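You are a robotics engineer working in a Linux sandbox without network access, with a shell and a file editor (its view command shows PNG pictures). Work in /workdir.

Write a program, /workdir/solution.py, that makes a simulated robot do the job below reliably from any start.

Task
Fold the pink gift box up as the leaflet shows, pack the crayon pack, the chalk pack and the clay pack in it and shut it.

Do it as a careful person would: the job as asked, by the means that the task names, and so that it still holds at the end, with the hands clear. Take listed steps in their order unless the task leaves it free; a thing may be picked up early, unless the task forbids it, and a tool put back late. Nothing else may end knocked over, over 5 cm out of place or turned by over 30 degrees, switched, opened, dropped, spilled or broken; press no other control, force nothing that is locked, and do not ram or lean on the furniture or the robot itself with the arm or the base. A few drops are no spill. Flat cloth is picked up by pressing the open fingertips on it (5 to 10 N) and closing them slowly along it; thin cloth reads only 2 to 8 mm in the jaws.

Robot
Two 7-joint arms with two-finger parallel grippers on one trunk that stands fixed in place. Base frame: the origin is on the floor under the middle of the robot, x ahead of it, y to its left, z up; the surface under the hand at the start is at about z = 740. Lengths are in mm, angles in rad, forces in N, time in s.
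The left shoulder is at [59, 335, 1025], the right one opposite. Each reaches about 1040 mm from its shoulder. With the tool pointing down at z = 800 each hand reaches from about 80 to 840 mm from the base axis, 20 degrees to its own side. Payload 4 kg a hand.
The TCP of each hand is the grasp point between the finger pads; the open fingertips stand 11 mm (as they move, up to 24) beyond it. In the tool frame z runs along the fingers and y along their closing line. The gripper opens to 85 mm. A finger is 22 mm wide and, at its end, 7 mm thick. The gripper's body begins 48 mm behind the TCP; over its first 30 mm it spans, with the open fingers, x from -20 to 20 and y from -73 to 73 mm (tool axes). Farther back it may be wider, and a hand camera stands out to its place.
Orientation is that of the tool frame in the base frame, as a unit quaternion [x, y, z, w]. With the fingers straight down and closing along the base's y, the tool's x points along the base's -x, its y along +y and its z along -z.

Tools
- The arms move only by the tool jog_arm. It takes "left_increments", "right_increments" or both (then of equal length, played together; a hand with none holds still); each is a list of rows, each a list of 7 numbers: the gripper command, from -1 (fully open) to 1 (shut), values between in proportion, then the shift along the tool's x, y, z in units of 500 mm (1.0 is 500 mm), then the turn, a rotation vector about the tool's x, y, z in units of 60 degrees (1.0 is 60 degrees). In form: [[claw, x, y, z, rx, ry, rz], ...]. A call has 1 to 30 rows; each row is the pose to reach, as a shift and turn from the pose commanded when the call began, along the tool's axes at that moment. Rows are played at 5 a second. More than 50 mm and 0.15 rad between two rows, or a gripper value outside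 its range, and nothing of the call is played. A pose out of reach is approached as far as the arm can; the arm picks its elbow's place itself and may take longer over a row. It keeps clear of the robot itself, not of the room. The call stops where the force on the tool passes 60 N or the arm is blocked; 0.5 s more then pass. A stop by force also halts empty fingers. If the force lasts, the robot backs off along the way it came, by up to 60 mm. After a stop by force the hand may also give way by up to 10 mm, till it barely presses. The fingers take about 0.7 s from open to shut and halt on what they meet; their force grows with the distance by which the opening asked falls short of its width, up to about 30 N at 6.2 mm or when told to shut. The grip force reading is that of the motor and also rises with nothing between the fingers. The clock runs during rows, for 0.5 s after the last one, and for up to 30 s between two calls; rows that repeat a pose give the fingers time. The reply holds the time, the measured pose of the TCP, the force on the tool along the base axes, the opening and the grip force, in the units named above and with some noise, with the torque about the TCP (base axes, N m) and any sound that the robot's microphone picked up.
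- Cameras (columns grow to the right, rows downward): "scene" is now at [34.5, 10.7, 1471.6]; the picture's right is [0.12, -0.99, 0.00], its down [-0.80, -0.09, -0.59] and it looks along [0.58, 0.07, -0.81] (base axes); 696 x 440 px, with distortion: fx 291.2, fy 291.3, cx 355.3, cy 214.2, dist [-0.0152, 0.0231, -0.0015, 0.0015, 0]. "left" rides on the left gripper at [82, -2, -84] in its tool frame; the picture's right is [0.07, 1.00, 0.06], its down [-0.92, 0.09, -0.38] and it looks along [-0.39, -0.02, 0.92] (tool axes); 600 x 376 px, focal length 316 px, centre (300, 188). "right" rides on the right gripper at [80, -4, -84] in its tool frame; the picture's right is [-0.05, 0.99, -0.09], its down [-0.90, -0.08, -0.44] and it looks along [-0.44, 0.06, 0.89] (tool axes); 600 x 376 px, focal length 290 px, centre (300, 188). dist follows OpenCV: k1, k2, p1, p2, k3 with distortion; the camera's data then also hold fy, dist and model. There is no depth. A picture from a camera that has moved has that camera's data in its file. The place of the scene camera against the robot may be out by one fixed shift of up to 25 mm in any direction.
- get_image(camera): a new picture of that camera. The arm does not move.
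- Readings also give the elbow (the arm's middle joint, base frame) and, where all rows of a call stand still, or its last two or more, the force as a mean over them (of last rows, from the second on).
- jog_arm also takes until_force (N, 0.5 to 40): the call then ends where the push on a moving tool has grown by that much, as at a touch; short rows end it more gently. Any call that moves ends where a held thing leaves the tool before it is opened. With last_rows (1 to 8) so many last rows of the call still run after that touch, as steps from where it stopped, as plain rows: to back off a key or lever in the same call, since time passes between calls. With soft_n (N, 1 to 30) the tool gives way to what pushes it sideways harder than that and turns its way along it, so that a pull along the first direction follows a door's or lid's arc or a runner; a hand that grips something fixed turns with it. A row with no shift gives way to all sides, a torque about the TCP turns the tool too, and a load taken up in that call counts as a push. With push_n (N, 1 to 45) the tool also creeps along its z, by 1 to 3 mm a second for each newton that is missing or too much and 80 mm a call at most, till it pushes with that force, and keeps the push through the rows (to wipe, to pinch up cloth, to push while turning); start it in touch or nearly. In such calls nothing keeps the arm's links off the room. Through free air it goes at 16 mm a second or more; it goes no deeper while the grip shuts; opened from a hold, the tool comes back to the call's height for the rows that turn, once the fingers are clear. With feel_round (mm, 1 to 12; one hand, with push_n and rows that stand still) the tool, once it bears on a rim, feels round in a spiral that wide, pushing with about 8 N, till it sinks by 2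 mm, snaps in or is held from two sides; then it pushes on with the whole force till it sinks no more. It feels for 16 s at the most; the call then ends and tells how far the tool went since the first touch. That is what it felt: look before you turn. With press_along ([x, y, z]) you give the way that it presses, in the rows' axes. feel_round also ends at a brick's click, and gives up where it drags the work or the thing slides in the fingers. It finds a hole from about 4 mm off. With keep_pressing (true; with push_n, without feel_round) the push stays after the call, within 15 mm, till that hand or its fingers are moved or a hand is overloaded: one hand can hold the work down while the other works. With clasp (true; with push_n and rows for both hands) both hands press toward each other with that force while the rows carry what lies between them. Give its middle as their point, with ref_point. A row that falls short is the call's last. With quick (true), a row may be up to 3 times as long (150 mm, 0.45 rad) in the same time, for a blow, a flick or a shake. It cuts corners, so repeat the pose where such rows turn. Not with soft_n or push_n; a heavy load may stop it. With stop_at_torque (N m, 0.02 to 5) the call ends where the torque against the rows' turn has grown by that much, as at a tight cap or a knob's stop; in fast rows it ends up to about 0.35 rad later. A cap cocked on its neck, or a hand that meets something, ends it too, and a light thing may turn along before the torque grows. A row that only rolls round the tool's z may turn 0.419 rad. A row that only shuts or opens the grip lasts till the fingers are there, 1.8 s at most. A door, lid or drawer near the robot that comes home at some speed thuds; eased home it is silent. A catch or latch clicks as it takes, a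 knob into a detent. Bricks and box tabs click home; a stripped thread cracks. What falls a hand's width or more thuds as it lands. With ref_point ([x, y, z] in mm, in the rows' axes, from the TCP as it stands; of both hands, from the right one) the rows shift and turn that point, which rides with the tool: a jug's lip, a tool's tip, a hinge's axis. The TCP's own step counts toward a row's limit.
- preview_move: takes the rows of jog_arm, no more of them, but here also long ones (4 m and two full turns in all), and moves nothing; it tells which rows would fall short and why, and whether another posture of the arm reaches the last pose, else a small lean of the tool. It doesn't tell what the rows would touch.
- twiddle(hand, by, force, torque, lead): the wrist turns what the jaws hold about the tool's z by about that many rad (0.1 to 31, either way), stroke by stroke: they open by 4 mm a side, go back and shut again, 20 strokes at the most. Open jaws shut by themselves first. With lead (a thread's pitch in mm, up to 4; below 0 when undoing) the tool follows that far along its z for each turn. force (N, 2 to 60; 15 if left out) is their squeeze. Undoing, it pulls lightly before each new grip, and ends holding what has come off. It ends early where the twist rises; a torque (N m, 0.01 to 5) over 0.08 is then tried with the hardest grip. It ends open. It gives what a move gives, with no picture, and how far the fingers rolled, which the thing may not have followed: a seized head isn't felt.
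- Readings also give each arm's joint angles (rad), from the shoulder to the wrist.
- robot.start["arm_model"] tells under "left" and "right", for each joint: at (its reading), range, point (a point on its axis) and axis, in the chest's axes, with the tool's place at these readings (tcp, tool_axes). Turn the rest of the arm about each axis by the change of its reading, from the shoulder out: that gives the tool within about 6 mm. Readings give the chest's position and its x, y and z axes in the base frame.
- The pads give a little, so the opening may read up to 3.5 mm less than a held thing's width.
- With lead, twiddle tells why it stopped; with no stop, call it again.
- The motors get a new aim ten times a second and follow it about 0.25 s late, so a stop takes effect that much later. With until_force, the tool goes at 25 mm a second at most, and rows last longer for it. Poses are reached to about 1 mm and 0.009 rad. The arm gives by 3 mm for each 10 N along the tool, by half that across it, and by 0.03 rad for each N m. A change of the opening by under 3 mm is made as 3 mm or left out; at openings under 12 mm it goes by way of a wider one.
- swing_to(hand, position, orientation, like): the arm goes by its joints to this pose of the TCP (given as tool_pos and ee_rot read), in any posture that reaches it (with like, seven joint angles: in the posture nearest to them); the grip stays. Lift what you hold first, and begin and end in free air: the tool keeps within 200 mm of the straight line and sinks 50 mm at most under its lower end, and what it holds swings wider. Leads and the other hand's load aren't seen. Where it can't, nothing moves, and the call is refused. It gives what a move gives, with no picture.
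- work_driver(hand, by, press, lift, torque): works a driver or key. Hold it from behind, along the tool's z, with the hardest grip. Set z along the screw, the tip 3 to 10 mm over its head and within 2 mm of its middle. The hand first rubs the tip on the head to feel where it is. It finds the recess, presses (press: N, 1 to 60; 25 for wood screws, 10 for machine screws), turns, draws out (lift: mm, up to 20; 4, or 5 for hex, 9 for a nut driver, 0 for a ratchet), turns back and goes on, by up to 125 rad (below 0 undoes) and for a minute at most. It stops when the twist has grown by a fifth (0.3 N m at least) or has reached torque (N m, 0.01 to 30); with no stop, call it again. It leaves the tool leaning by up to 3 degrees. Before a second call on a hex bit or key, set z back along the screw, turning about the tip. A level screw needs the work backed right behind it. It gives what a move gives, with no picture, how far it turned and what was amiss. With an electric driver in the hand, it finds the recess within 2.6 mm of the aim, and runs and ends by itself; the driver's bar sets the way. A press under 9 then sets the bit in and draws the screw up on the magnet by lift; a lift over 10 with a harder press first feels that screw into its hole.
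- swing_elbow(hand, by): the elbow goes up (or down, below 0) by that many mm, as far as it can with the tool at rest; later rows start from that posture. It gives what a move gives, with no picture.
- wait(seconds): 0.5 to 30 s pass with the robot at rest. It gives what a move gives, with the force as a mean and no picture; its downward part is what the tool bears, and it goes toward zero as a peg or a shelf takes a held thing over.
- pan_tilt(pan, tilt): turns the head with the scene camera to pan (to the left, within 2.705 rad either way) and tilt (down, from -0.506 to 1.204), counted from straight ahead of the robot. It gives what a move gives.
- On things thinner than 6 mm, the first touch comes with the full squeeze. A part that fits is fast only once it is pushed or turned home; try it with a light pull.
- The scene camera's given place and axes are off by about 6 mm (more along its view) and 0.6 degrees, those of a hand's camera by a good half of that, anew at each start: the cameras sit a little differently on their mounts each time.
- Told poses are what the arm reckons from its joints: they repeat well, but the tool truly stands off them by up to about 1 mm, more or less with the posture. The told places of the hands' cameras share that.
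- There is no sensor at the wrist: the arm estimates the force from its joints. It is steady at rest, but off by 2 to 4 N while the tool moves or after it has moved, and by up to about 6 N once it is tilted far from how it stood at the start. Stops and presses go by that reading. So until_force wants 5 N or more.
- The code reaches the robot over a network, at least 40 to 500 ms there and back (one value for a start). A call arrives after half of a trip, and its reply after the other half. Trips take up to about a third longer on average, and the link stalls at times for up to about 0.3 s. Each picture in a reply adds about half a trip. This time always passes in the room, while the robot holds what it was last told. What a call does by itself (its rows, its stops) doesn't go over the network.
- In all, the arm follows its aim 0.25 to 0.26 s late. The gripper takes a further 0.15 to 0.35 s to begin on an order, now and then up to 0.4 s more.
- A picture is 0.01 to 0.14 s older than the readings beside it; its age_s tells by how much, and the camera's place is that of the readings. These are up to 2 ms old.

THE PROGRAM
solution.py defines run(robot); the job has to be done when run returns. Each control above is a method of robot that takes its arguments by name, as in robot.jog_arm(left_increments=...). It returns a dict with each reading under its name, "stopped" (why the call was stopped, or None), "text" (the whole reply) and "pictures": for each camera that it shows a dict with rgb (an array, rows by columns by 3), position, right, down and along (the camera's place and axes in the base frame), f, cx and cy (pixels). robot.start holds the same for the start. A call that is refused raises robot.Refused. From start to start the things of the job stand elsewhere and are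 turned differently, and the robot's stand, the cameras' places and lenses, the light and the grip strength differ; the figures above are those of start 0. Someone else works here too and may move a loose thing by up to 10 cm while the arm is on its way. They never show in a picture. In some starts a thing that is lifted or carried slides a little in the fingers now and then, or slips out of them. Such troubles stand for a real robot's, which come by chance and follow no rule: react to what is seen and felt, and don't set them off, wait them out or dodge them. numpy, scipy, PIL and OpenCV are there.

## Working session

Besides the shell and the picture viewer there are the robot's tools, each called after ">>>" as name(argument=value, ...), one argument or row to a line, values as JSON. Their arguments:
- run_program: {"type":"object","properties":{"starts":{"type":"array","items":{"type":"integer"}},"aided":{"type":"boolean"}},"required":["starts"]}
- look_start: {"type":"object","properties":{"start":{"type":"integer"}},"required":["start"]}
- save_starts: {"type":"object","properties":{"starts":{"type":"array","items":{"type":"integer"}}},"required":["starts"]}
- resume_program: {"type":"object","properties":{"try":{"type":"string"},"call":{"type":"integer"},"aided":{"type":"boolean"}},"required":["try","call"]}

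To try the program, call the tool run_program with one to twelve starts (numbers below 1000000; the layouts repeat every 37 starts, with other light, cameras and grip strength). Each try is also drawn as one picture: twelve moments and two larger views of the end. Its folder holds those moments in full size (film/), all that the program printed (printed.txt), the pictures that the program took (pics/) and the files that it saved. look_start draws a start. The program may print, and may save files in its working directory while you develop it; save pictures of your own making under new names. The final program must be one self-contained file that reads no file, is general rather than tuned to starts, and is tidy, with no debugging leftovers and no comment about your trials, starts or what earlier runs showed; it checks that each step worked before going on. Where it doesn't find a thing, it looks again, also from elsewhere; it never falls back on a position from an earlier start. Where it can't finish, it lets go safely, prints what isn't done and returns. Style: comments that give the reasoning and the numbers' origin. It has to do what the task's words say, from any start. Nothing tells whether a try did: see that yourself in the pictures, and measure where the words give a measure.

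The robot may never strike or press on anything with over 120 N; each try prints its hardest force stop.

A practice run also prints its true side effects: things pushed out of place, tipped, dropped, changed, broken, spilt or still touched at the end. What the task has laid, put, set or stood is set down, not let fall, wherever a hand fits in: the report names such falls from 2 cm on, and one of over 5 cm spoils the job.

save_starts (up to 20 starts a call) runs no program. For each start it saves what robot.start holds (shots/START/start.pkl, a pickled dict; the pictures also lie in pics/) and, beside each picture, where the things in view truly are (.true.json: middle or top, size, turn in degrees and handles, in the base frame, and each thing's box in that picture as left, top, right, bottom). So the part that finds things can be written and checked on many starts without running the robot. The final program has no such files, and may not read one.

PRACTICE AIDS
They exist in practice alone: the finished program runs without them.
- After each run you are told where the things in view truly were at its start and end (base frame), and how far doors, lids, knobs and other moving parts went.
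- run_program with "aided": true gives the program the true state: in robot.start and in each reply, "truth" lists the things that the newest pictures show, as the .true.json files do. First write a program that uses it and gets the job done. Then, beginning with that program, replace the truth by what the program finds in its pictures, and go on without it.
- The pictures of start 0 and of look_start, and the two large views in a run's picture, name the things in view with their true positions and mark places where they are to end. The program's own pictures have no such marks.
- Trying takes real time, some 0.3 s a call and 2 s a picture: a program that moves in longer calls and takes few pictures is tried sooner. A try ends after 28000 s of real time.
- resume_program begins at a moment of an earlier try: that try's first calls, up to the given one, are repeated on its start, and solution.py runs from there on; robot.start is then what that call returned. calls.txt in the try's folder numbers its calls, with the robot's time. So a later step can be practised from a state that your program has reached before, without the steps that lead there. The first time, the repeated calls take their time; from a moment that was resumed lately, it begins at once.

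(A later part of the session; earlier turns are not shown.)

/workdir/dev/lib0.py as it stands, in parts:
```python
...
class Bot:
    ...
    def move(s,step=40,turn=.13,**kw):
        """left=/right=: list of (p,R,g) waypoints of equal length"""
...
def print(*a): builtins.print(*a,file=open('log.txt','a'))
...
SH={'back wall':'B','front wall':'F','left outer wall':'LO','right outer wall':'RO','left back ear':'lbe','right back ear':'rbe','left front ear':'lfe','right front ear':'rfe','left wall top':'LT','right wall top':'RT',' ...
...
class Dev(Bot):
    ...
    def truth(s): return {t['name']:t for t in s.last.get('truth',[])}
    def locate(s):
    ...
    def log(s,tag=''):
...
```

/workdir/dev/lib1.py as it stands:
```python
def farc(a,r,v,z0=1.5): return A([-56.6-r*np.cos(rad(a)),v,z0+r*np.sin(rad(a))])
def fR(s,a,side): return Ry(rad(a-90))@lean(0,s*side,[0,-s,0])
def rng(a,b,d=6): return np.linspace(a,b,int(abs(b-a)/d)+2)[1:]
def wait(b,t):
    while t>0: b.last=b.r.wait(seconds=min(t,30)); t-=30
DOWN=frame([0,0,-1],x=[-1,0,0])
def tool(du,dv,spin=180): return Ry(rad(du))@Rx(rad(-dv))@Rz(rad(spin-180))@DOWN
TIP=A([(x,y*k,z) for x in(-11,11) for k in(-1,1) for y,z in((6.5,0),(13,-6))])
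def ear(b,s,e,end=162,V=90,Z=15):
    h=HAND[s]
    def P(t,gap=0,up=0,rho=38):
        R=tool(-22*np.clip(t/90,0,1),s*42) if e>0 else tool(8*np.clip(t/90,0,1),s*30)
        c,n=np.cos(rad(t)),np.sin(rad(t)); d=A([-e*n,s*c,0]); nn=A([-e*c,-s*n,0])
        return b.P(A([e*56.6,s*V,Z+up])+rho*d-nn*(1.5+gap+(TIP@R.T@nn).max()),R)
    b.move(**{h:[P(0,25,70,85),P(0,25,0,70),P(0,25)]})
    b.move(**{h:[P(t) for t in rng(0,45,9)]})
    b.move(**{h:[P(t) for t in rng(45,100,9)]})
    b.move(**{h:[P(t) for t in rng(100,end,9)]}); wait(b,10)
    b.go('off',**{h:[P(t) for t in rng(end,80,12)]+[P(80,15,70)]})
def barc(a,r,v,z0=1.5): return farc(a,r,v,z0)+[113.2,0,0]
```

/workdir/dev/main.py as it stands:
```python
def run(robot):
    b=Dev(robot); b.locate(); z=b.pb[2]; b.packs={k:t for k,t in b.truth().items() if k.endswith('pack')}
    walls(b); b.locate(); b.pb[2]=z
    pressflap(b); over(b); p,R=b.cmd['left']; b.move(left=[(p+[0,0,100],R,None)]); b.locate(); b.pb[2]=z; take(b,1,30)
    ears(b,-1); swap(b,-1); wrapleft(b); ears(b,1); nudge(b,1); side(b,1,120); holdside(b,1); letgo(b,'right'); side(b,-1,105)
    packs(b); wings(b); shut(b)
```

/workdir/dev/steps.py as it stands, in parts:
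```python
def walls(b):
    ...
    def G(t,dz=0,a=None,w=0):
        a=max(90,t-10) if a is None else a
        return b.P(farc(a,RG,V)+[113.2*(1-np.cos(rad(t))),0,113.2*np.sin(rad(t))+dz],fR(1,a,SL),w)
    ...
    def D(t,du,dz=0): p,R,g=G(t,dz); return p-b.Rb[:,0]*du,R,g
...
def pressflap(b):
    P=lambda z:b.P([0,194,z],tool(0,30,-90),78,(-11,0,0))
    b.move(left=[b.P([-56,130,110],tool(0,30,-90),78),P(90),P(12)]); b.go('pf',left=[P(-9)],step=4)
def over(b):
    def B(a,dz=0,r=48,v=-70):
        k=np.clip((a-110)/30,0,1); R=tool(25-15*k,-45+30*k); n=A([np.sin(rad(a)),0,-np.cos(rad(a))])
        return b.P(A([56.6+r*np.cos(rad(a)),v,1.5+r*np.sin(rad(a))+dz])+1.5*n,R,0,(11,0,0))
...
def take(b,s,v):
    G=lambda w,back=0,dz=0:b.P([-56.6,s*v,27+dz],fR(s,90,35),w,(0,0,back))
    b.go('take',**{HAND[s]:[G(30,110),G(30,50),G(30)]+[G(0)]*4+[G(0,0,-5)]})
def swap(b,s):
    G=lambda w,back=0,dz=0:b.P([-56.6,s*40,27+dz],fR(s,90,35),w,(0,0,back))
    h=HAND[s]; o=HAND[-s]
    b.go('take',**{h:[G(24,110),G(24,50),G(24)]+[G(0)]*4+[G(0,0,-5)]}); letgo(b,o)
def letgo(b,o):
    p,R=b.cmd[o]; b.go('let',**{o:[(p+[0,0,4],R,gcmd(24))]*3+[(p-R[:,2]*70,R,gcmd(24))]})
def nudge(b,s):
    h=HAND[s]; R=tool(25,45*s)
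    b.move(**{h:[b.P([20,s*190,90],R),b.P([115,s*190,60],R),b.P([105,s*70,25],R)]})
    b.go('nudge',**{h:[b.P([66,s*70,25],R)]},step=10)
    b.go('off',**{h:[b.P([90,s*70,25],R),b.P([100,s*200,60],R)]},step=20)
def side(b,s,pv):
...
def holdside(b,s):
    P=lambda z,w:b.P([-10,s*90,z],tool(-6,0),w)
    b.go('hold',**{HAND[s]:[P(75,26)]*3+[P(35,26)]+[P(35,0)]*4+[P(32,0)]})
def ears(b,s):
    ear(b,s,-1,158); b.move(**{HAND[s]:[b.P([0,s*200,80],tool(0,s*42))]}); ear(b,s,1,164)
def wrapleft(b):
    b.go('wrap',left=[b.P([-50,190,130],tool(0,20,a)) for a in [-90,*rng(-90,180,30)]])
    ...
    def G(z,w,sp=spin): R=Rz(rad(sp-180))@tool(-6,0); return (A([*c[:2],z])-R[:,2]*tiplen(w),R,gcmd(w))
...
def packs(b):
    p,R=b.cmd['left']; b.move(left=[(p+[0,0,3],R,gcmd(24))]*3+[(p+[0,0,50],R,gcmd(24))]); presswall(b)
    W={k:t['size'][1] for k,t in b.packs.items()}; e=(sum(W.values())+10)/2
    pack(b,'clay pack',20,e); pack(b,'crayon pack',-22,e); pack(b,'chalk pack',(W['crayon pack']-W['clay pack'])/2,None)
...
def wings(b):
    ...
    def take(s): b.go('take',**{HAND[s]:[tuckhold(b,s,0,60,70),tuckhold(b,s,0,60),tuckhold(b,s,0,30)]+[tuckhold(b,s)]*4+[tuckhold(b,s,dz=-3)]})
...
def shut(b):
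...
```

```bash
cd /workdir && cat mk.sh last.sh && wc -l dev/*.py
```

```text
cd /workdir; cat dev/lib0.py dev/lib1.py dev/steps.py dev/${1:-main}.py > solution.py
python3 dev/mock.py 2>&1 | tail -4
d=$(ls -d /workdir/runs/* | tail -1); cat $d/log.txt
   23 dev/e1.py
   26 dev/e2.py
   20 dev/e3.py
   20 dev/e4.py
   10 dev/e5.py
   14 dev/e6.py
   19 dev/geo.py
   30 dev/kin.py
  119 dev/lib0.py
   20 dev/lib1.py
    6 dev/main.py
   14 dev/maps.py
   38 dev/mock.py
   20 dev/ortho.py
   25 dev/s1.py
   40 dev/s2.py
   26 dev/s3.py
   19 dev/s4.py
   24 dev/s5.py
   16 dev/sheet.py
  151 dev/steps.py
   30 dev/t1.py
   14 dev/t2.py
   10 dev/t3.py
  734 total
```

```bash
cd /workdir && cat dev/lib0.py dev/lib1.py
```

```text
import numpy as np, cv2, json, pickle
from scipy.spatial.transform import Rotation as Rot, Slerp
A=np.array
def unit(v):
    v=A(v,float); return v/np.linalg.norm(v)
def frame(z,x=None,y=None):
    z=unit(z)
    if x is not None:
        y=unit(np.cross(z,x)); x=np.cross(y,z)
    else:
        x=unit(np.cross(y,z)); y=np.cross(z,x)
    return np.column_stack([x,y,z])
class Bot:
    def __init__(s,robot):
        s.r=robot; s.last=robot.start; s.cmd={}; s.g={}
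        for h in('left','right'):
            s.cmd[h]=s.pose(h); s.g[h]=1. if s.last[h+"_opening"]<12 else float(np.clip(1-2*s.last[h+"_opening"]/85,-1,1))
    def pose(s,h):
        return A(s.last[h+'_tool_pos'],float),Rot.from_quat(s.last[h+'_ee_rot']).as_matrix()
    def force(s,h): return A(s.last[h+'_contact_force'],float)
    def swing(s,h,p,R,like=None):
        kw={} if like is None else {'like':list(like)}
        s.last=s.r.swing_to(hand=h,position=list(map(float,p)),orientation=Rot.from_matrix(R).as_quat().tolist(),**kw)
        s.cmd[h]=(A(p,float),R)
    def move(s,step=40,turn=.13,**kw):
        """left=/right=: list of (p,R,g) waypoints of equal length"""
        W={h:kw.pop(h) for h in('left','right') if h in kw}
        n=len(next(iter(W.values()))); rows={h:[] for h in W}
        cur={h:(*s.cmd[h],s.g[h]) for h in W}
        for i in range(n):
            nx={h:tuple(c if w is None else w for w,c in zip(W[h][i],cur[h])) for h in W}
            k=1
            for h in W:
                k=max(k,int(np.ceil(np.linalg.norm(A(nx[h][0])-cur[h][0])/step)),int(np.ceil(Rot.from_matrix(cur[h][1].T@nx[h][1]).magnitude()/turn)))
            for h in W:
                rv=Rot.from_matrix(cur[h][1].T@nx[h][1]).as_rotvec()
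                for j in range(1,k+1):
                    t=j/k
                    rows[h].append((cur[h][0]+(A(nx[h][0])-cur[h][0])*t,cur[h][1]@Rot.from_rotvec(rv*t).as_matrix(),nx[h][2]))
                cur[h]=(A(nx[h][0],float),nx[h][1],nx[h][2])
        N=len(next(iter(rows.values()))); a=0
        while a<N:
            args={}; old=dict(s.cmd)
            for h in rows:
                p0,R0=s.cmd[h]
                args[h+'_increments']=[[float(g),*(R0.T@(p-p0)/500).tolist(),*(Rot.from_matrix(R0.T@R).as_rotvec()/(np.pi/3)).tolist()] for p,R,g in rows[h][a:a+30]]
            s.last=s.r.jog_arm(**args,**kw); st=s.last['stopped']
            for h in rows:
                p,R,g=rows[h][a:a+30][-1]; s.g[h]=g
                s.cmd[h]=s.pose(h) if (st or 'push_n' in kw) else (p,R)
                m=s.pose(h); e=np.linalg.norm(m[0]-s.cmd[h][0]); an=Rot.from_matrix(m[1].T@s.cmd[h][1]).magnitude()
                if e>4+.9*np.linalg.norm(s.force(h)) or an>.03+.004*np.linalg.norm(s.force(h)):
                    print('  SHORT',h,round(e,1),round(an,3),s.last[h+'_joint angles']); s.cmd[h]=m
            if st:
                print('  STOP',st)
                for h in old: s.cmd[h]=s.pose(h)
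                if 'left the tool' not in st:
                    if 'until_force' in kw: return False
                    s.log('ABORT'); raise SystemExit
                a+=int(re.search(r'row (\d+)',st).group(1))-1
                for h in old: rows.setdefault(h,[(*old[h],s.g[h])]*N)
            else: a+=30
        return True
    def pic(s,c):
        r=s.r.get_image(camera=c); s.lastpic=r; return r['pictures'][c]
import re,builtins
def print(*a): builtins.print(*a,file=open('log.txt','a'))
rad=np.radians
def gcmd(w): return 1-2*w/85
def tiplen(w): return 11+np.sqrt(57.5**2-(w/2-5.5)**2)-44
SH={'back wall':'B','front wall':'F','left outer wall':'LO','right outer wall':'RO','left back ear':'lbe','right back ear':'rbe','left front ear':'lfe','right front ear':'rfe','left wall top':'LT','right wall top':'RT','lid':'lid','left inner wall':'LI','right inner wall':'RI','left lid wing':'lw','right lid wing':'rw','tuck flap':'tk'}
def Rz(a): return Rot.from_rotvec([0,0,a]).as_matrix()
def Ry(a): return Rot.from_rotvec([0,a,0]).as_matrix()
def Rx(a): return Rot.from_rotvec([a,0,0]).as_matrix()
class Dev(Bot):
    seen={}
    def truth(s): return {t['name']:t for t in s.last.get('truth',[])}
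    def locate(s):
        T=s.truth(); B=T['pink gift box']
        s.Rb=Rz(rad(B['yaw']+90)); s.pb=A([*B['centre'][:2],B['centre'][2]-1.5])
        M={'back wall':(56.6,0),'front wall':(-56.6,0),'left outer wall':(0,93.3),'right outer wall':(0,-93.3)}
        X=[(m,T['pink gift box '+k]['pivot']) for k,m in M.items() if 'pink gift box '+k in T]+[((0,0),B['centre'])]
        m=A([x[0] for x in X]);p=A([x[1][:2] for x in X])
        if len(X)>=4:
            m0=m-m.mean(0);p0=p-p.mean(0)
            a=np.arctan2((m0[:,0]*p0[:,1]-m0[:,1]*p0[:,0]).sum(),(m0*p0).sum()); a=(a+rad(B['yaw']+90))/2; s.Rb=Rz(a)
        s.pb[:2]=(p-m@s.Rb[:2,:2].T).mean(0)
        s.pb[2]=(B['centre'][2]-1.5+B['foot_top_z'][0])/2
    def P(s,pt,R,w=0,loc=(0,0,0)):
        """pose with the tip-frame point loc at box point pt"""
        Rw=s.Rb@R
        return (s.pb+s.Rb@A(pt,float)-Rw@(A(loc,float)+[0,0,tiplen(w)]),Rw,gcmd(w))
    def log(s,tag=''):
        T=s.truth(); o=f"{tag} {s.last['time_s']:.0f}s"
        if 'pink gift box' in T:
            B=T['pink gift box']; o+=f" box{(s.Rb.T@(A(B['centre'])-s.pb)).round().astype(int).tolist()} y{B['yaw']+90:.0f} t{B['tilt']:.0f}"
        o+=' '+' '.join(f"{SH[k[14:]]}={t['now']:.0f}" for k,t in T.items() if k[14:] in SH and abs(t['now']-s.seen.get(k,0))>1.5)
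        s.seen.update({k:t['now'] for k,t in T.items() if k[14:] in SH and abs(t['now']-s.seen.get(k,0))>1.5})
        for h in('left','right'):
            p,R=s.pose(h); tip=s.Rb.T@(p+R[:,2]*tiplen(max(0,s.last[h+'_opening']))-s.pb)
            o+=f" |{h[0]} "+','.join(f'{x:.0f}' for x in tip)+' F'+','.join(f'{x:.0f}' for x in s.Rb.T@s.force(h))
            e=np.linalg.norm(p-s.cmd[h][0]); a=Rot.from_matrix(R.T@s.cmd[h][1]).magnitude()
            o+=f" w{s.last[h+'_opening']:.1f}"
        o+=' E'+','.join(f'{x:.0f}' for x in s.last['left_elbow'][1:])
        ex=[l for l in s.last['text'].split('\n') if not re.match(r'(time_s|left|right|chest|head)',l)]
        print(o,*[e[:110] for e in ex])
    def go(s,tag='',**kw):
        r=s.move(**kw)
        if tag: s.log(tag)
        return r
HAND={1:'left',-1:'right'}
def lean(du,dv,x): return frame(-A([np.tan(rad(du)),np.tan(rad(dv)),1]),x=x)
def low(R,w=0):
    """lowest fingertip corner"""
    return (-11*np.sign(R[2,0]),-(w/2+6)*np.sign(R[2,1]),0)
def farc(a,r,v,z0=1.5): return A([-56.6-r*np.cos(rad(a)),v,z0+r*np.sin(rad(a))])
def fR(s,a,side):
    """gripper on the front wall at fold angle a, leaning to its own side"""
    return Ry(rad(a-90))@lean(0,s*side,[0,-s,0])
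def farc(a,r,v,z0=1.5): return A([-56.6-r*np.cos(rad(a)),v,z0+r*np.sin(rad(a))])
def fR(s,a,side): return Ry(rad(a-90))@lean(0,s*side,[0,-s,0])
def rng(a,b,d=6): return np.linspace(a,b,int(abs(b-a)/d)+2)[1:]
def wait(b,t):
    while t>0: b.last=b.r.wait(seconds=min(t,30)); t-=30
DOWN=frame([0,0,-1],x=[-1,0,0])
def tool(du,dv,spin=180): return Ry(rad(du))@Rx(rad(-dv))@Rz(rad(spin-180))@DOWN
TIP=A([(x,y*k,z) for x in(-11,11) for k in(-1,1) for y,z in((6.5,0),(13,-6))])
def ear(b,s,e,end=162,V=90,Z=15):
    h=HAND[s]
    def P(t,gap=0,up=0,rho=38):
        R=tool(-22*np.clip(t/90,0,1),s*42) if e>0 else tool(8*np.clip(t/90,0,1),s*30)
        c,n=np.cos(rad(t)),np.sin(rad(t)); d=A([-e*n,s*c,0]); nn=A([-e*c,-s*n,0])
        return b.P(A([e*56.6,s*V,Z+up])+rho*d-nn*(1.5+gap+(TIP@R.T@nn).max()),R)
    b.move(**{h:[P(0,25,70,85),P(0,25,0,70),P(0,25)]})
    b.move(**{h:[P(t) for t in rng(0,45,9)]})
    b.move(**{h:[P(t) for t in rng(45,100,9)]})
    b.move(**{h:[P(t) for t in rng(100,end,9)]}); wait(b,10)
    b.go('off',**{h:[P(t) for t in rng(end,80,12)]+[P(80,15,70)]})
def barc(a,r,v,z0=1.5): return farc(a,r,v,z0)+[113.2,0,0]
```

```bash
cd /workdir && cat dev/steps.py dev/main.py dev/mock.py dev/kin.py
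```

```text
def walls(b):
    w=60; loc=(0,w/2,0); V=25; L=170.8; SL=35; RG=28
    RV=lambda t:fR(1,90-t,0)
    H=lean(35,-45,[0,1,0]); hold=lambda z,v=0:b.P([86,v,z],H,0,low(H))
    b.move(left=[b.P([-125,100,150],RV(7),w,loc)],right=[hold(150,-120)])
    b.move(left=[b.P([-122,V,10],RV(15),w,loc)],right=[hold(20)])
    b.move(left=[b.P([-122,V,0],RV(15),w,loc)],right=[hold(-17)],step=4)
    b.go('push',left=[b.P(barc(0,L-9,V,0),RV(15),w,loc)],step=5)
    b.go('lift',left=[b.P(barc(a,L-9,V,1.5),RV(15),w,loc) for a in rng(0,40,2.5)])
    b.go('rel',left=[b.P(barc(a,L+r,V,1),RV(15),w,loc) for a,r in((32,-7),(24,-5),(18,-3),(16,12))],step=8)
    b.go('in',left=[b.P([u,V,z],RV(15),w,loc) for u,z in((-125,30),(-125,4),(-99,4))],step=10)
    tip=lambda a,t:barc(a,L-9,V)+[18*np.tan(rad(t)),0,-18]
    b.go('up',left=[b.P(tip(a,15),RV(15),w,loc) for a in rng(8,50,3)])
    b.go('up',left=[b.P(tip(a,15*(90-a)/40),RV(15*(90-a)/40),w,loc) for a in rng(50,89,4)])
    def G(t,dz=0,a=None,w=0):
        a=max(90,t-10) if a is None else a
        return b.P(farc(a,RG,V)+[113.2*(1-np.cos(rad(t))),0,113.2*np.sin(rad(t))+dz],fR(1,a,SL),w)
    b.pb+=b.Rb[:,0]*3
    b.move(left=[b.P(barc(90,114+RG,V)-[1.5,0,0],fR(1,90,SL*k/5),x,(0,x/2,0)) for k,x in enumerate((52,44,36,28,18,10))]+[G(90)]*3)
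    b.move(left=[G(t,-7) for t in rng(90,97)])
    b.move(right=[hold(20),hold(40,-250)])
    def D(t,du,dz=0): p,R,g=G(t,dz); return p-b.Rb[:,0]*du,R,g
    b.go('over',left=[D(t,2*(t-97),-5) for t in rng(97,135,4)]); wait(b,3)
    b.move(left=[D(t,2*(t-97),-3) for t in rng(135,97)]+[G(t,-3) for t in rng(97,70)])
    b.go('back',left=[G(t,-3*t/70) for t in rng(70,0)])
    letgo(b,'left')
def pressflap(b):
    P=lambda z:b.P([0,194,z],tool(0,30,-90),78,(-11,0,0))
    b.move(left=[b.P([-56,130,110],tool(0,30,-90),78),P(90),P(12)]); b.go('pf',left=[P(-9)],step=4)
def over(b):
    def B(a,dz=0,r=48,v=-70):
        k=np.clip((a-110)/30,0,1); R=tool(25-15*k,-45+30*k); n=A([np.sin(rad(a)),0,-np.cos(rad(a))])
        return b.P(A([56.6+r*np.cos(rad(a)),v,1.5+r*np.sin(rad(a))+dz])+1.5*n,R,0,(11,0,0))
    b.move(right=[B(40,30,v=-230),B(40,0,v=-170),B(40)])
    b.go('B',right=[B(a) for a in rng(40,100)])
    b.go('B',right=[B(a) for a in rng(100,145)])
    for a,dz in((152,-4),(155,-8),(157,-12)): b.go('B',right=[B(a,dz)])
    wait(b,10); b.log('w')
    b.go('off',right=[B(a) for a in rng(152,60,8)]+[B(60,10,v=-190)])
    def F(a,dz=0,r=45):
        p=farc(a,r,-25)+1.5*A([-np.sin(rad(a)),0,-np.cos(rad(a))]) if a>90 else farc(a,57.6,-25)+[-1.5,0,r-57.6]
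        return b.P(p+[0,0,dz],tool(0,0),0,(-11,0,0))
    b.move(right=[b.P([0,-190,100],tool(0,-20)),b.P([-125,-60,100],tool(0,0)),b.P([-130,-25,14],tool(0,0))])
    b.go('F',right=[F(a) for a in rng(25,100)])
    b.go('F',right=[F(a) for a in rng(100,145)])
    for a,dz in((152,-4),(155,-8),(157,-11)): b.go('F',right=[F(a,dz)])
    wait(b,10); b.log('w')
    b.go('off',right=[F(a) for a in rng(152,70,8)]+[F(70,50),b.P([-60,-190,100],tool(0,-20))])
def take(b,s,v):
    G=lambda w,back=0,dz=0:b.P([-56.6,s*v,27+dz],fR(s,90,35),w,(0,0,back))
    b.go('take',**{HAND[s]:[G(30,110),G(30,50),G(30)]+[G(0)]*4+[G(0,0,-5)]})
def swap(b,s):
    G=lambda w,back=0,dz=0:b.P([-56.6,s*40,27+dz],fR(s,90,35),w,(0,0,back))
    h=HAND[s]; o=HAND[-s]
    b.go('take',**{h:[G(24,110),G(24,50),G(24)]+[G(0)]*4+[G(0,0,-5)]}); letgo(b,o)
def letgo(b,o):
    p,R=b.cmd[o]; b.go('let',**{o:[(p+[0,0,4],R,gcmd(24))]*3+[(p-R[:,2]*70,R,gcmd(24))]})
def nudge(b,s):
    h=HAND[s]; R=tool(25,45*s)
    b.move(**{h:[b.P([20,s*190,90],R),b.P([115,s*190,60],R),b.P([105,s*70,25],R)]})
    b.go('nudge',**{h:[b.P([66,s*70,25],R)]},step=10)
    b.go('off',**{h:[b.P([90,s*70,25],R),b.P([100,s*200,60],R)]},step=20)
def side(b,s,pv):
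    h=HAND[s]; o=HAND[-s]; w=42
    def P(v,z,t,w=w,f=1,U=0): return b.P([U,s*v,z],tool(-6,s*t),w,(0,f*s*w/2,0))
    def Q(v,z,t,w,y,d,U=0): return b.P([U,s*v,z],tool(-6,s*t),w,(0,-s*(w/2+y),-d))
    go=lambda tag,W,**k:b.go(tag,**{h:W},**k)
    arc=lambda a,r,dv=0,dz=0:(93.3+r*np.cos(rad(a))+dv,1+r*np.sin(rad(a))+dz)
    p0,R0=b.cmd[o]; piv=b.pb+b.Rb@A([0,-s*pv,1.5])
    def T(t): M=b.Rb@Rx(rad(s*t))@b.Rb.T; return (piv+M@(p0-piv),M@R0,1)
    go('to',[Q(240,70,40,0,13,16),Q(235,28,40,0,13,16)])
    b.go('tilt',**{o:[T(t) for t in rng(0,9,2)]})
    go('',[Q(*arc(13.5,119),40,0,13,16)],step=10)
    b.go('flat',**{o:[T(t) for t in rng(9,0,2)]})
    go('',[Q(*arc(a,119),40,0,13,16) for a in rng(13,50,6)])
    go('up',[Q(*arc(a,107),40-(a-50)*15/40,0,13,6) for a in rng(50,90,6)])
    go('',[Q(94,107-x/6,25,x,13,6) for x in (8,16,24,32,42,42)])
    go('r2',[P(v,z,25,42,-1) for v,z in((90,96),(80,91),(70,85),(60,75),(58,61))],step=7)
    go('r3',[P(96,36,18),P(96,30,10),P(96,26,0),P(95.5,7,0)],step=5)
    go('c12',[P(95.5,7,0,x) for x in(36,36,30,30,24,24,24,18,18,18,12.2,12.2,12.2)])
    go('c0',[P(90,7,0,0,0)]*4)
    go('open',[P(95.5,7,0,x) for x in(12.2,12.2,12.2,16,16,16)]+[P(90,7,0,24,0)]*3)
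    go('',[P(90,75,0,24,0)]+[P(90,75,0,0,0)]*4+[P(90,66,0,0,0)])
    go('press',[P(90,49,0,0,0)],step=3)
    go('up',[P(90,75,0,0,0)])
def holdside(b,s):
    P=lambda z,w:b.P([-10,s*90,z],tool(-6,0),w)
    b.go('hold',**{HAND[s]:[P(75,26)]*3+[P(35,26)]+[P(35,0)]*4+[P(32,0)]})
def ears(b,s):
    ear(b,s,-1,158); b.move(**{HAND[s]:[b.P([0,s*200,80],tool(0,s*42))]}); ear(b,s,1,164)
def wrapleft(b):
    b.go('wrap',left=[b.P([-50,190,130],tool(0,20,a)) for a in [-90,*rng(-90,180,30)]])
def presswall(b):
    P=lambda z,v=90:b.P([-15,v,z],tool(0,42),0,(0,10,-3))
    b.move(left=[P(85,110)]*3+[P(68)]); b.go('pw',left=[P(52)],step=4)
def pack(b,name,v,push):
    t=b.packs[name]; L,W,H=t['size']; c=A(t['centre']); top=t['foot_top_z'][1]
    az=np.degrees(np.arctan2(c[1]+335,c[0]-59)); spin=(t['yaw']-az+30)%180-30+az
    depth=10 if push is None else 13
    def G(z,w,sp=spin): R=Rz(rad(sp-180))@tool(-6,0); return (A([*c[:2],z])-R[:,2]*tiplen(w),R,gcmd(w))
    P=lambda v,z,w,g=None:(*b.P([5,v,z],tool(-6,0),w)[:2],gcmd(w if g is None else g))
    def mid(a,c): return ((a[0]+c[0])/2,G(0,0,(spin+180)/2)[1],c[2])
    b.move(right=[mid(b.cmd['right'],G(top+80,70)),G(top+80,70)]); b.pic('right')
    b.move(right=[G(top+10,70),G(top-depth,W+14)],step=20)
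    p,R,_=G(top-depth,W); g=gcmd(W-4)
    b.go('grip',right=[(p,R,g)]*4+[(p+[0,0,90],R,g)])
    b.go('over',right=[mid(b.cmd['right'],P(v,100,W,W-4)),P(v,100,W,W-4)]); b.pic('right')
    z=3+H-depth+1 if push else 26
    b.go('down',right=[P(v,z+20,W,W-4),P(v,z,W,W-4)],step=12)
    b.go('rel',right=[P(v,z,W+6)]*4)
    if push:
        s=np.sign(v); v0=v-s*(W/2+18); v1=s*(push-W-13)
        b.move(right=[P(v,35,W+6),P(v0,35,0),P(v0,35,0),P(v0,35,0),P(v0,7,0)],step=15)
        b.go('push',right=[P(v1,7,0)],step=6); b.move(right=[P(v1-s*5,7,0)])
    b.move(right=[P(0,100,W+6 if push is None else 0)]); b.pic('right')
    print({k:((b.Rb.T@(A(t['centre'])-b.pb)).round().tolist(),t['yaw'],t['tilt']) for k,t in b.truth().items() if k.endswith('pack')})
def packs(b):
    p,R=b.cmd['left']; b.move(left=[(p+[0,0,3],R,gcmd(24))]*3+[(p+[0,0,50],R,gcmd(24))]); presswall(b)
    W={k:t['size'][1] for k,t in b.packs.items()}; e=(sum(W.values())+10)/2
    pack(b,'clay pack',20,e); pack(b,'crayon pack',-22,e); pack(b,'chalk pack',(W['crayon pack']-W['clay pack'])/2,None)
def tuckhold(b,s,a=0,w=0,back=0,dz=0,sl=35):
    return b.P(A([57.5,s*30,167.4+dz])+20*A([-np.sin(rad(a)),0,np.cos(rad(a))]),tool(-a,s*sl,90),w,(0,0,back))
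def wings(b):
    b.move(right=[b.P([-20,-180,150],tool(0,-30))])
    p,R=b.cmd['left']; b.move(left=[(p+[0,0,30],R,1),b.P([0,190,200],tool(0,35,135),60),b.P([57,150,250],tool(0,35,90),60)])
    def take(s): b.go('take',**{HAND[s]:[tuckhold(b,s,0,60,70),tuckhold(b,s,0,60),tuckhold(b,s,0,30)]+[tuckhold(b,s)]*4+[tuckhold(b,s,dz=-3)]})
    take(1); ear(b,-1,1,160,81.5,125)
    b.move(right=[b.P([0,-190,200],tool(0,-35,135),60),b.P([57,-150,250],tool(0,-35,90),60)])
    letgo(b,'left'); b.move(left=[b.P([57,150,250],tool(0,35,90))]); take(-1); ear(b,1,1,160,81.5,125)
    b.move(left=[b.P([-15,150,110],tool(0,42))]); presswall(b)
    b.go('tuck',right=[tuckhold(b,-1,a) for a in rng(0,60)])
    b.go('tuck',right=[tuckhold(b,-1,a) for a in rng(60,125)]); wait(b,10)
    b.go('tuck',right=[tuckhold(b,-1,a) for a in rng(125,68)]); letgo(b,'right')
def shut(b):
    def V(l,t,a=34,c=33,w=None,gap=0,g=None):
        d=lambda x:A([-np.sin(rad(x)),0,np.cos(rad(x))])
        k=A([57.5,-25,59.5])+107.9*d(l); r=k-a*d(l)+(1.5+gap)*d(l-90); f=k+c*d(l+t)+1.5*d(l+t-90)
        if g is None: g=np.degrees(np.arctan2(f[2]-r[2],r[0]-f[0]))
        if w is None: w=np.linalg.norm(f-r)
        R=tool(g,0,90); return b.P(r,R,w,(0,w/2*np.sign(R[0,1]),0))
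    b.move(right=[b.P([-30,-70,240],tool(-20,-10,90),80),V(0,0,-50,w=85,gap=14,g=0)])
    b.go('in',right=[V(0,0,22,w=85,gap=14,g=0)])
    b.go('lid',right=[V(l,0,22+l/4.5,w=85,g=0) for l in rng(0,26)])
    b.go('lid',right=[V(l,0,22+l/4.5,w=85,g=(l-26)*.45) for l in rng(26,54)])
    b.go('v',right=[V(54,50)]*3)
    b.go('v',right=[V(54,t) for t in rng(50,112)]); b.pic('right')
    b.go('v',right=[V(l,112) for l in rng(54,70,2)])
    b.go('o',right=[V(71,112,w=75,g=0)])
    b.go('shut',right=[V(l,112,25,w=75,g=0) for l in rng(71,90,3)])
    b.go('shut',right=[V(l,112,25,w=75,g=0) for l in rng(90,95,3)]); wait(b,8)
    b.go('up',right=[V(90,112,25,w=75,g=0,gap=60)]); wait(b,5); b.log('end'); b.pic('right')
def run(robot):
    b=Dev(robot); b.locate(); z=b.pb[2]; b.packs={k:t for k,t in b.truth().items() if k.endswith('pack')}
    walls(b); b.locate(); b.pb[2]=z
    pressflap(b); over(b); p,R=b.cmd['left']; b.move(left=[(p+[0,0,100],R,None)]); b.locate(); b.pb[2]=z; take(b,1,30)
    ears(b,-1); swap(b,-1); wrapleft(b); ears(b,1); nudge(b,1); side(b,1,120); holdside(b,1); letgo(b,'right'); side(b,-1,105)
    packs(b); wings(b); shut(b)
# dry run of solution.py against a kinematic robot (DLS IK)
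import pickle,json,sys,runpy,os,numpy as np
sys.path.insert(0,'/workdir/dev')
from kin import *
GAIN=float(os.environ.get('GAIN',0.003)); MODE=os.environ.get('MODE','mid')
def step(a,q,p,R):
    for it in range(12):
        pp,RR,J,P=a.jac(q); e=np.r_[(p-pp)/1000,Rot.from_matrix(R@RR.T).as_rotvec()]
        if it and abs(e).max()<3e-4: return q,0
        free=np.ones(7)
        for _ in range(4):
            Jf=J*free; Ji=Jf.T@np.linalg.inv(Jf@Jf.T+1e-4*np.eye(6)); d=Ji@e
            if GAIN and it==0: d+=(np.eye(7)-Ji@Jf)@(GAIN*free*((a.rng.mean(1) if MODE=='mid' else a.at)-q))
            bad=((q>=a.rng[:,1])&(d>0))|((q<=a.rng[:,0])&(d<0))
            if not bad.any(): break
            free[bad]=0
        q=np.clip(q+d*min(1,.2/abs(d).max()),*a.rng.T)
    return q,max(abs(e[:3]).max()*1000,abs(e[3:]).max()*100)
class M:
    class Refused(Exception): pass
    def __init__(s):
        s.start=pickle.load(open('/workdir/shots/30/start.pkl','rb')); s.start['truth']=json.load(open('/workdir/shots/30/pics/000_scene.true.json'))['things']
        s.start.update(stopped=None,text=''); s.s=dict(s.start); s.n=0; s.arm={h:Arm(h) for h in('left','right')}; s.q={h:s.arm[h].at for h in s.arm}; s.tr=[]
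    def jog_arm(s,**k):
        s.s=dict(s.s); s.n+=1
        for h in('left','right'):
            if h+'_increments' in k:
                rows=np.array(k[h+'_increments']); assert len(rows)<=30 and abs(rows[:,0]).max()<=1; R0=Rot.from_quat(s.s[h+'_ee_rot']); p0=np.array(s.s[h+'_tool_pos'])
                for r in rows:
                    p=p0+R0.apply(r[1:4]*500); R=R0*Rot.from_rotvec(r[4:]*np.pi/3); old=s.q[h]
                    s.q[h],e=step(s.arm[h],s.q[h],p,R.as_matrix()); E=s.arm[h].fk(s.q[h])[2]; s.tr.append((s.n,h,s.q[h],E,e,abs(s.q[h]-old).max()))
                s.s[h+'_tool_pos']=p; s.s[h+'_ee_rot']=R.as_quat(); s.s[h+'_opening']=(1-r[0])*42.5; s.s[h+'_elbow']=E[3].round().tolist(); s.s[h+'_joint angles']=s.q[h].round(2).tolist()
        return s.s
    def __getattr__(s,n): return lambda **k:dict(s.s,pictures=s.start['pictures'])
if __name__=='__main__':
    os.chdir('/tmp'); open('log.txt','w'); m=M(); runpy.run_path(sys.argv[1] if len(sys.argv)>1 else '/workdir/solution.py')['run'](m)
    L=[t for t in m.tr if t[1]=='left']; t=max(L,key=lambda t:t[3][3,1]) if L else None
    print('mock ok',m.n,'short in calls',sorted({(t[0],t[1][0]) for t in m.tr if t[4]>1}),t and('max left elbow y',t[3][3,1].round(),'call',t[0]))
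import numpy as np,pickle
from scipy.spatial.transform import Rotation as Rot
A=np.array
ST=pickle.load(open('/workdir/shots/30/start.pkl','rb'))
def rot(a,t):
    K=A([[0,-a[2],a[1]],[a[2],0,-a[0]],[-a[1],a[0],0]]); return np.eye(3)+np.sin(t)*K+(1-np.cos(t))*K@K
class Arm:
    def __init__(s,h,st=ST):
        m=st['arm_model'][h]; c=A(st['chest position']); s.at=A(m['at']); s.rng=A(m['range']); s.pt=A(m['point'])+c; s.ax=A(m['axis']); s.ax/=np.linalg.norm(s.ax,axis=1)[:,None]
        s.tcp=A(m['tcp'])+c; s.R=Rot.from_matrix(A(m['tool_axes']).T).as_matrix(); s.s=1 if h=='left' else -1
    def fk(s,q):
        R=np.eye(3); t=np.zeros(3); P=[];X=[]
        for i in range(7):
            P.append(R@s.pt[i]+t); X.append(R@s.ax[i]); M=rot(s.ax[i],q[i]-s.at[i]); t=t+R@(s.pt[i]-M@s.pt[i]); R=R@M
        return R@s.tcp+t,R@s.R,A(P),A(X)
    def jac(s,q):
        p,R,P,X=s.fk(q); return p,R,np.vstack([np.cross(X,p-P).T/1000,X.T]),P
    def swivel(s,q):
        P=s.fk(q)[2]; d=P[5]-P[1]; d/=np.linalg.norm(d); up=A([0,0,1.])-d*d[2]; up/=np.linalg.norm(up); e=P[3]-P[1]
        return np.arctan2(s.s*e@np.cross(up,d),e@up)
    def ik(s,p,R,q,psi=None,n=40):
        q=A(q,float)
        for _ in range(n):
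            pp,RR,J,P=s.jac(q); e=np.r_[(p-pp)/1000,Rot.from_matrix(R@RR.T).as_rotvec()]
            if psi is not None:
                w=s.swivel(q); J=np.vstack([J,[(s.swivel(q+1e-5*np.eye(7)[i])-w)/1e-5 if i<4 else 0 for i in range(7)]]); e=np.r_[e,psi-w]
            if abs(e).max()<1e-4: return q,True
            d=J.T@np.linalg.solve(J@J.T+1e-5*np.eye(len(e)),e); q+=d*min(1,.4/abs(d).max())
        return q,False
wrap=lambda q:(A(q)+np.pi)%(2*np.pi)-np.pi
```

```bash
cd /workdir && python3 - <<'E'
s=open('dev/steps.py').read()
a=s.index("    def D(t,du,dz=0)"); e=s.index("    b.go('back',left")
s=s[:a]+"    b.move(left=[G(t,-3) for t in rng(97,70)])\n"+s[e:]
open('dev/steps.py','w').write(s)
s=open('dev/lib0.py').read()
s=s.replace("    def go(s,tag='',**kw):","""    def expect(s,**k):
        s.last=s.r.get_image(camera='scene'); s.log('CHECK'); B=s.truth().get('pink gift box')
        if B and B['tilt']>4: print('FAIL tilt'); raise SystemExit
        for n,t in s.seen.items():
            if SH[n[14:]] in k and not k[SH[n[14:]]][0]<=abs(t)<=k[SH[n[14:]]][1]: print('FAIL',n,t); raise SystemExit
    def go(s,tag='',**kw):""")
open('dev/lib0.py','w').write(s)
open('dev/main.py','w').write('''def run(robot):
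    b=Dev(robot); b.locate(); z=b.pb[2]; b.packs={k:t for k,t in b.truth().items() if k.endswith('pack')}
    walls(b); b.expect(B=(35,90),F=(30,90)); b.locate(); b.pb[2]=z
    pressflap(b); over(b); p,R=b.cmd['left']; b.move(left=[(p+[0,0,100],R,None)]); b.expect(B=(84,100),F=(84,100)); b.locate(); b.pb[2]=z; take(b,1,30)
    ears(b,-1); swap(b,-1); wrapleft(b); ears(b,1); nudge(b,1); b.expect(B=(83,100)); side(b,1,120); b.expect(LT=(80,100)); holdside(b,1); letgo(b,'right'); side(b,-1,105); b.expect(RT=(80,100))
    packs(b); wings(b); shut(b)
''')
E
sh mk.sh
```

```text
mock ok 159 short in calls [(2, 'l'), (3, 'l')] ('max left elbow y', np.float64(433.0), 'call', 63)
```

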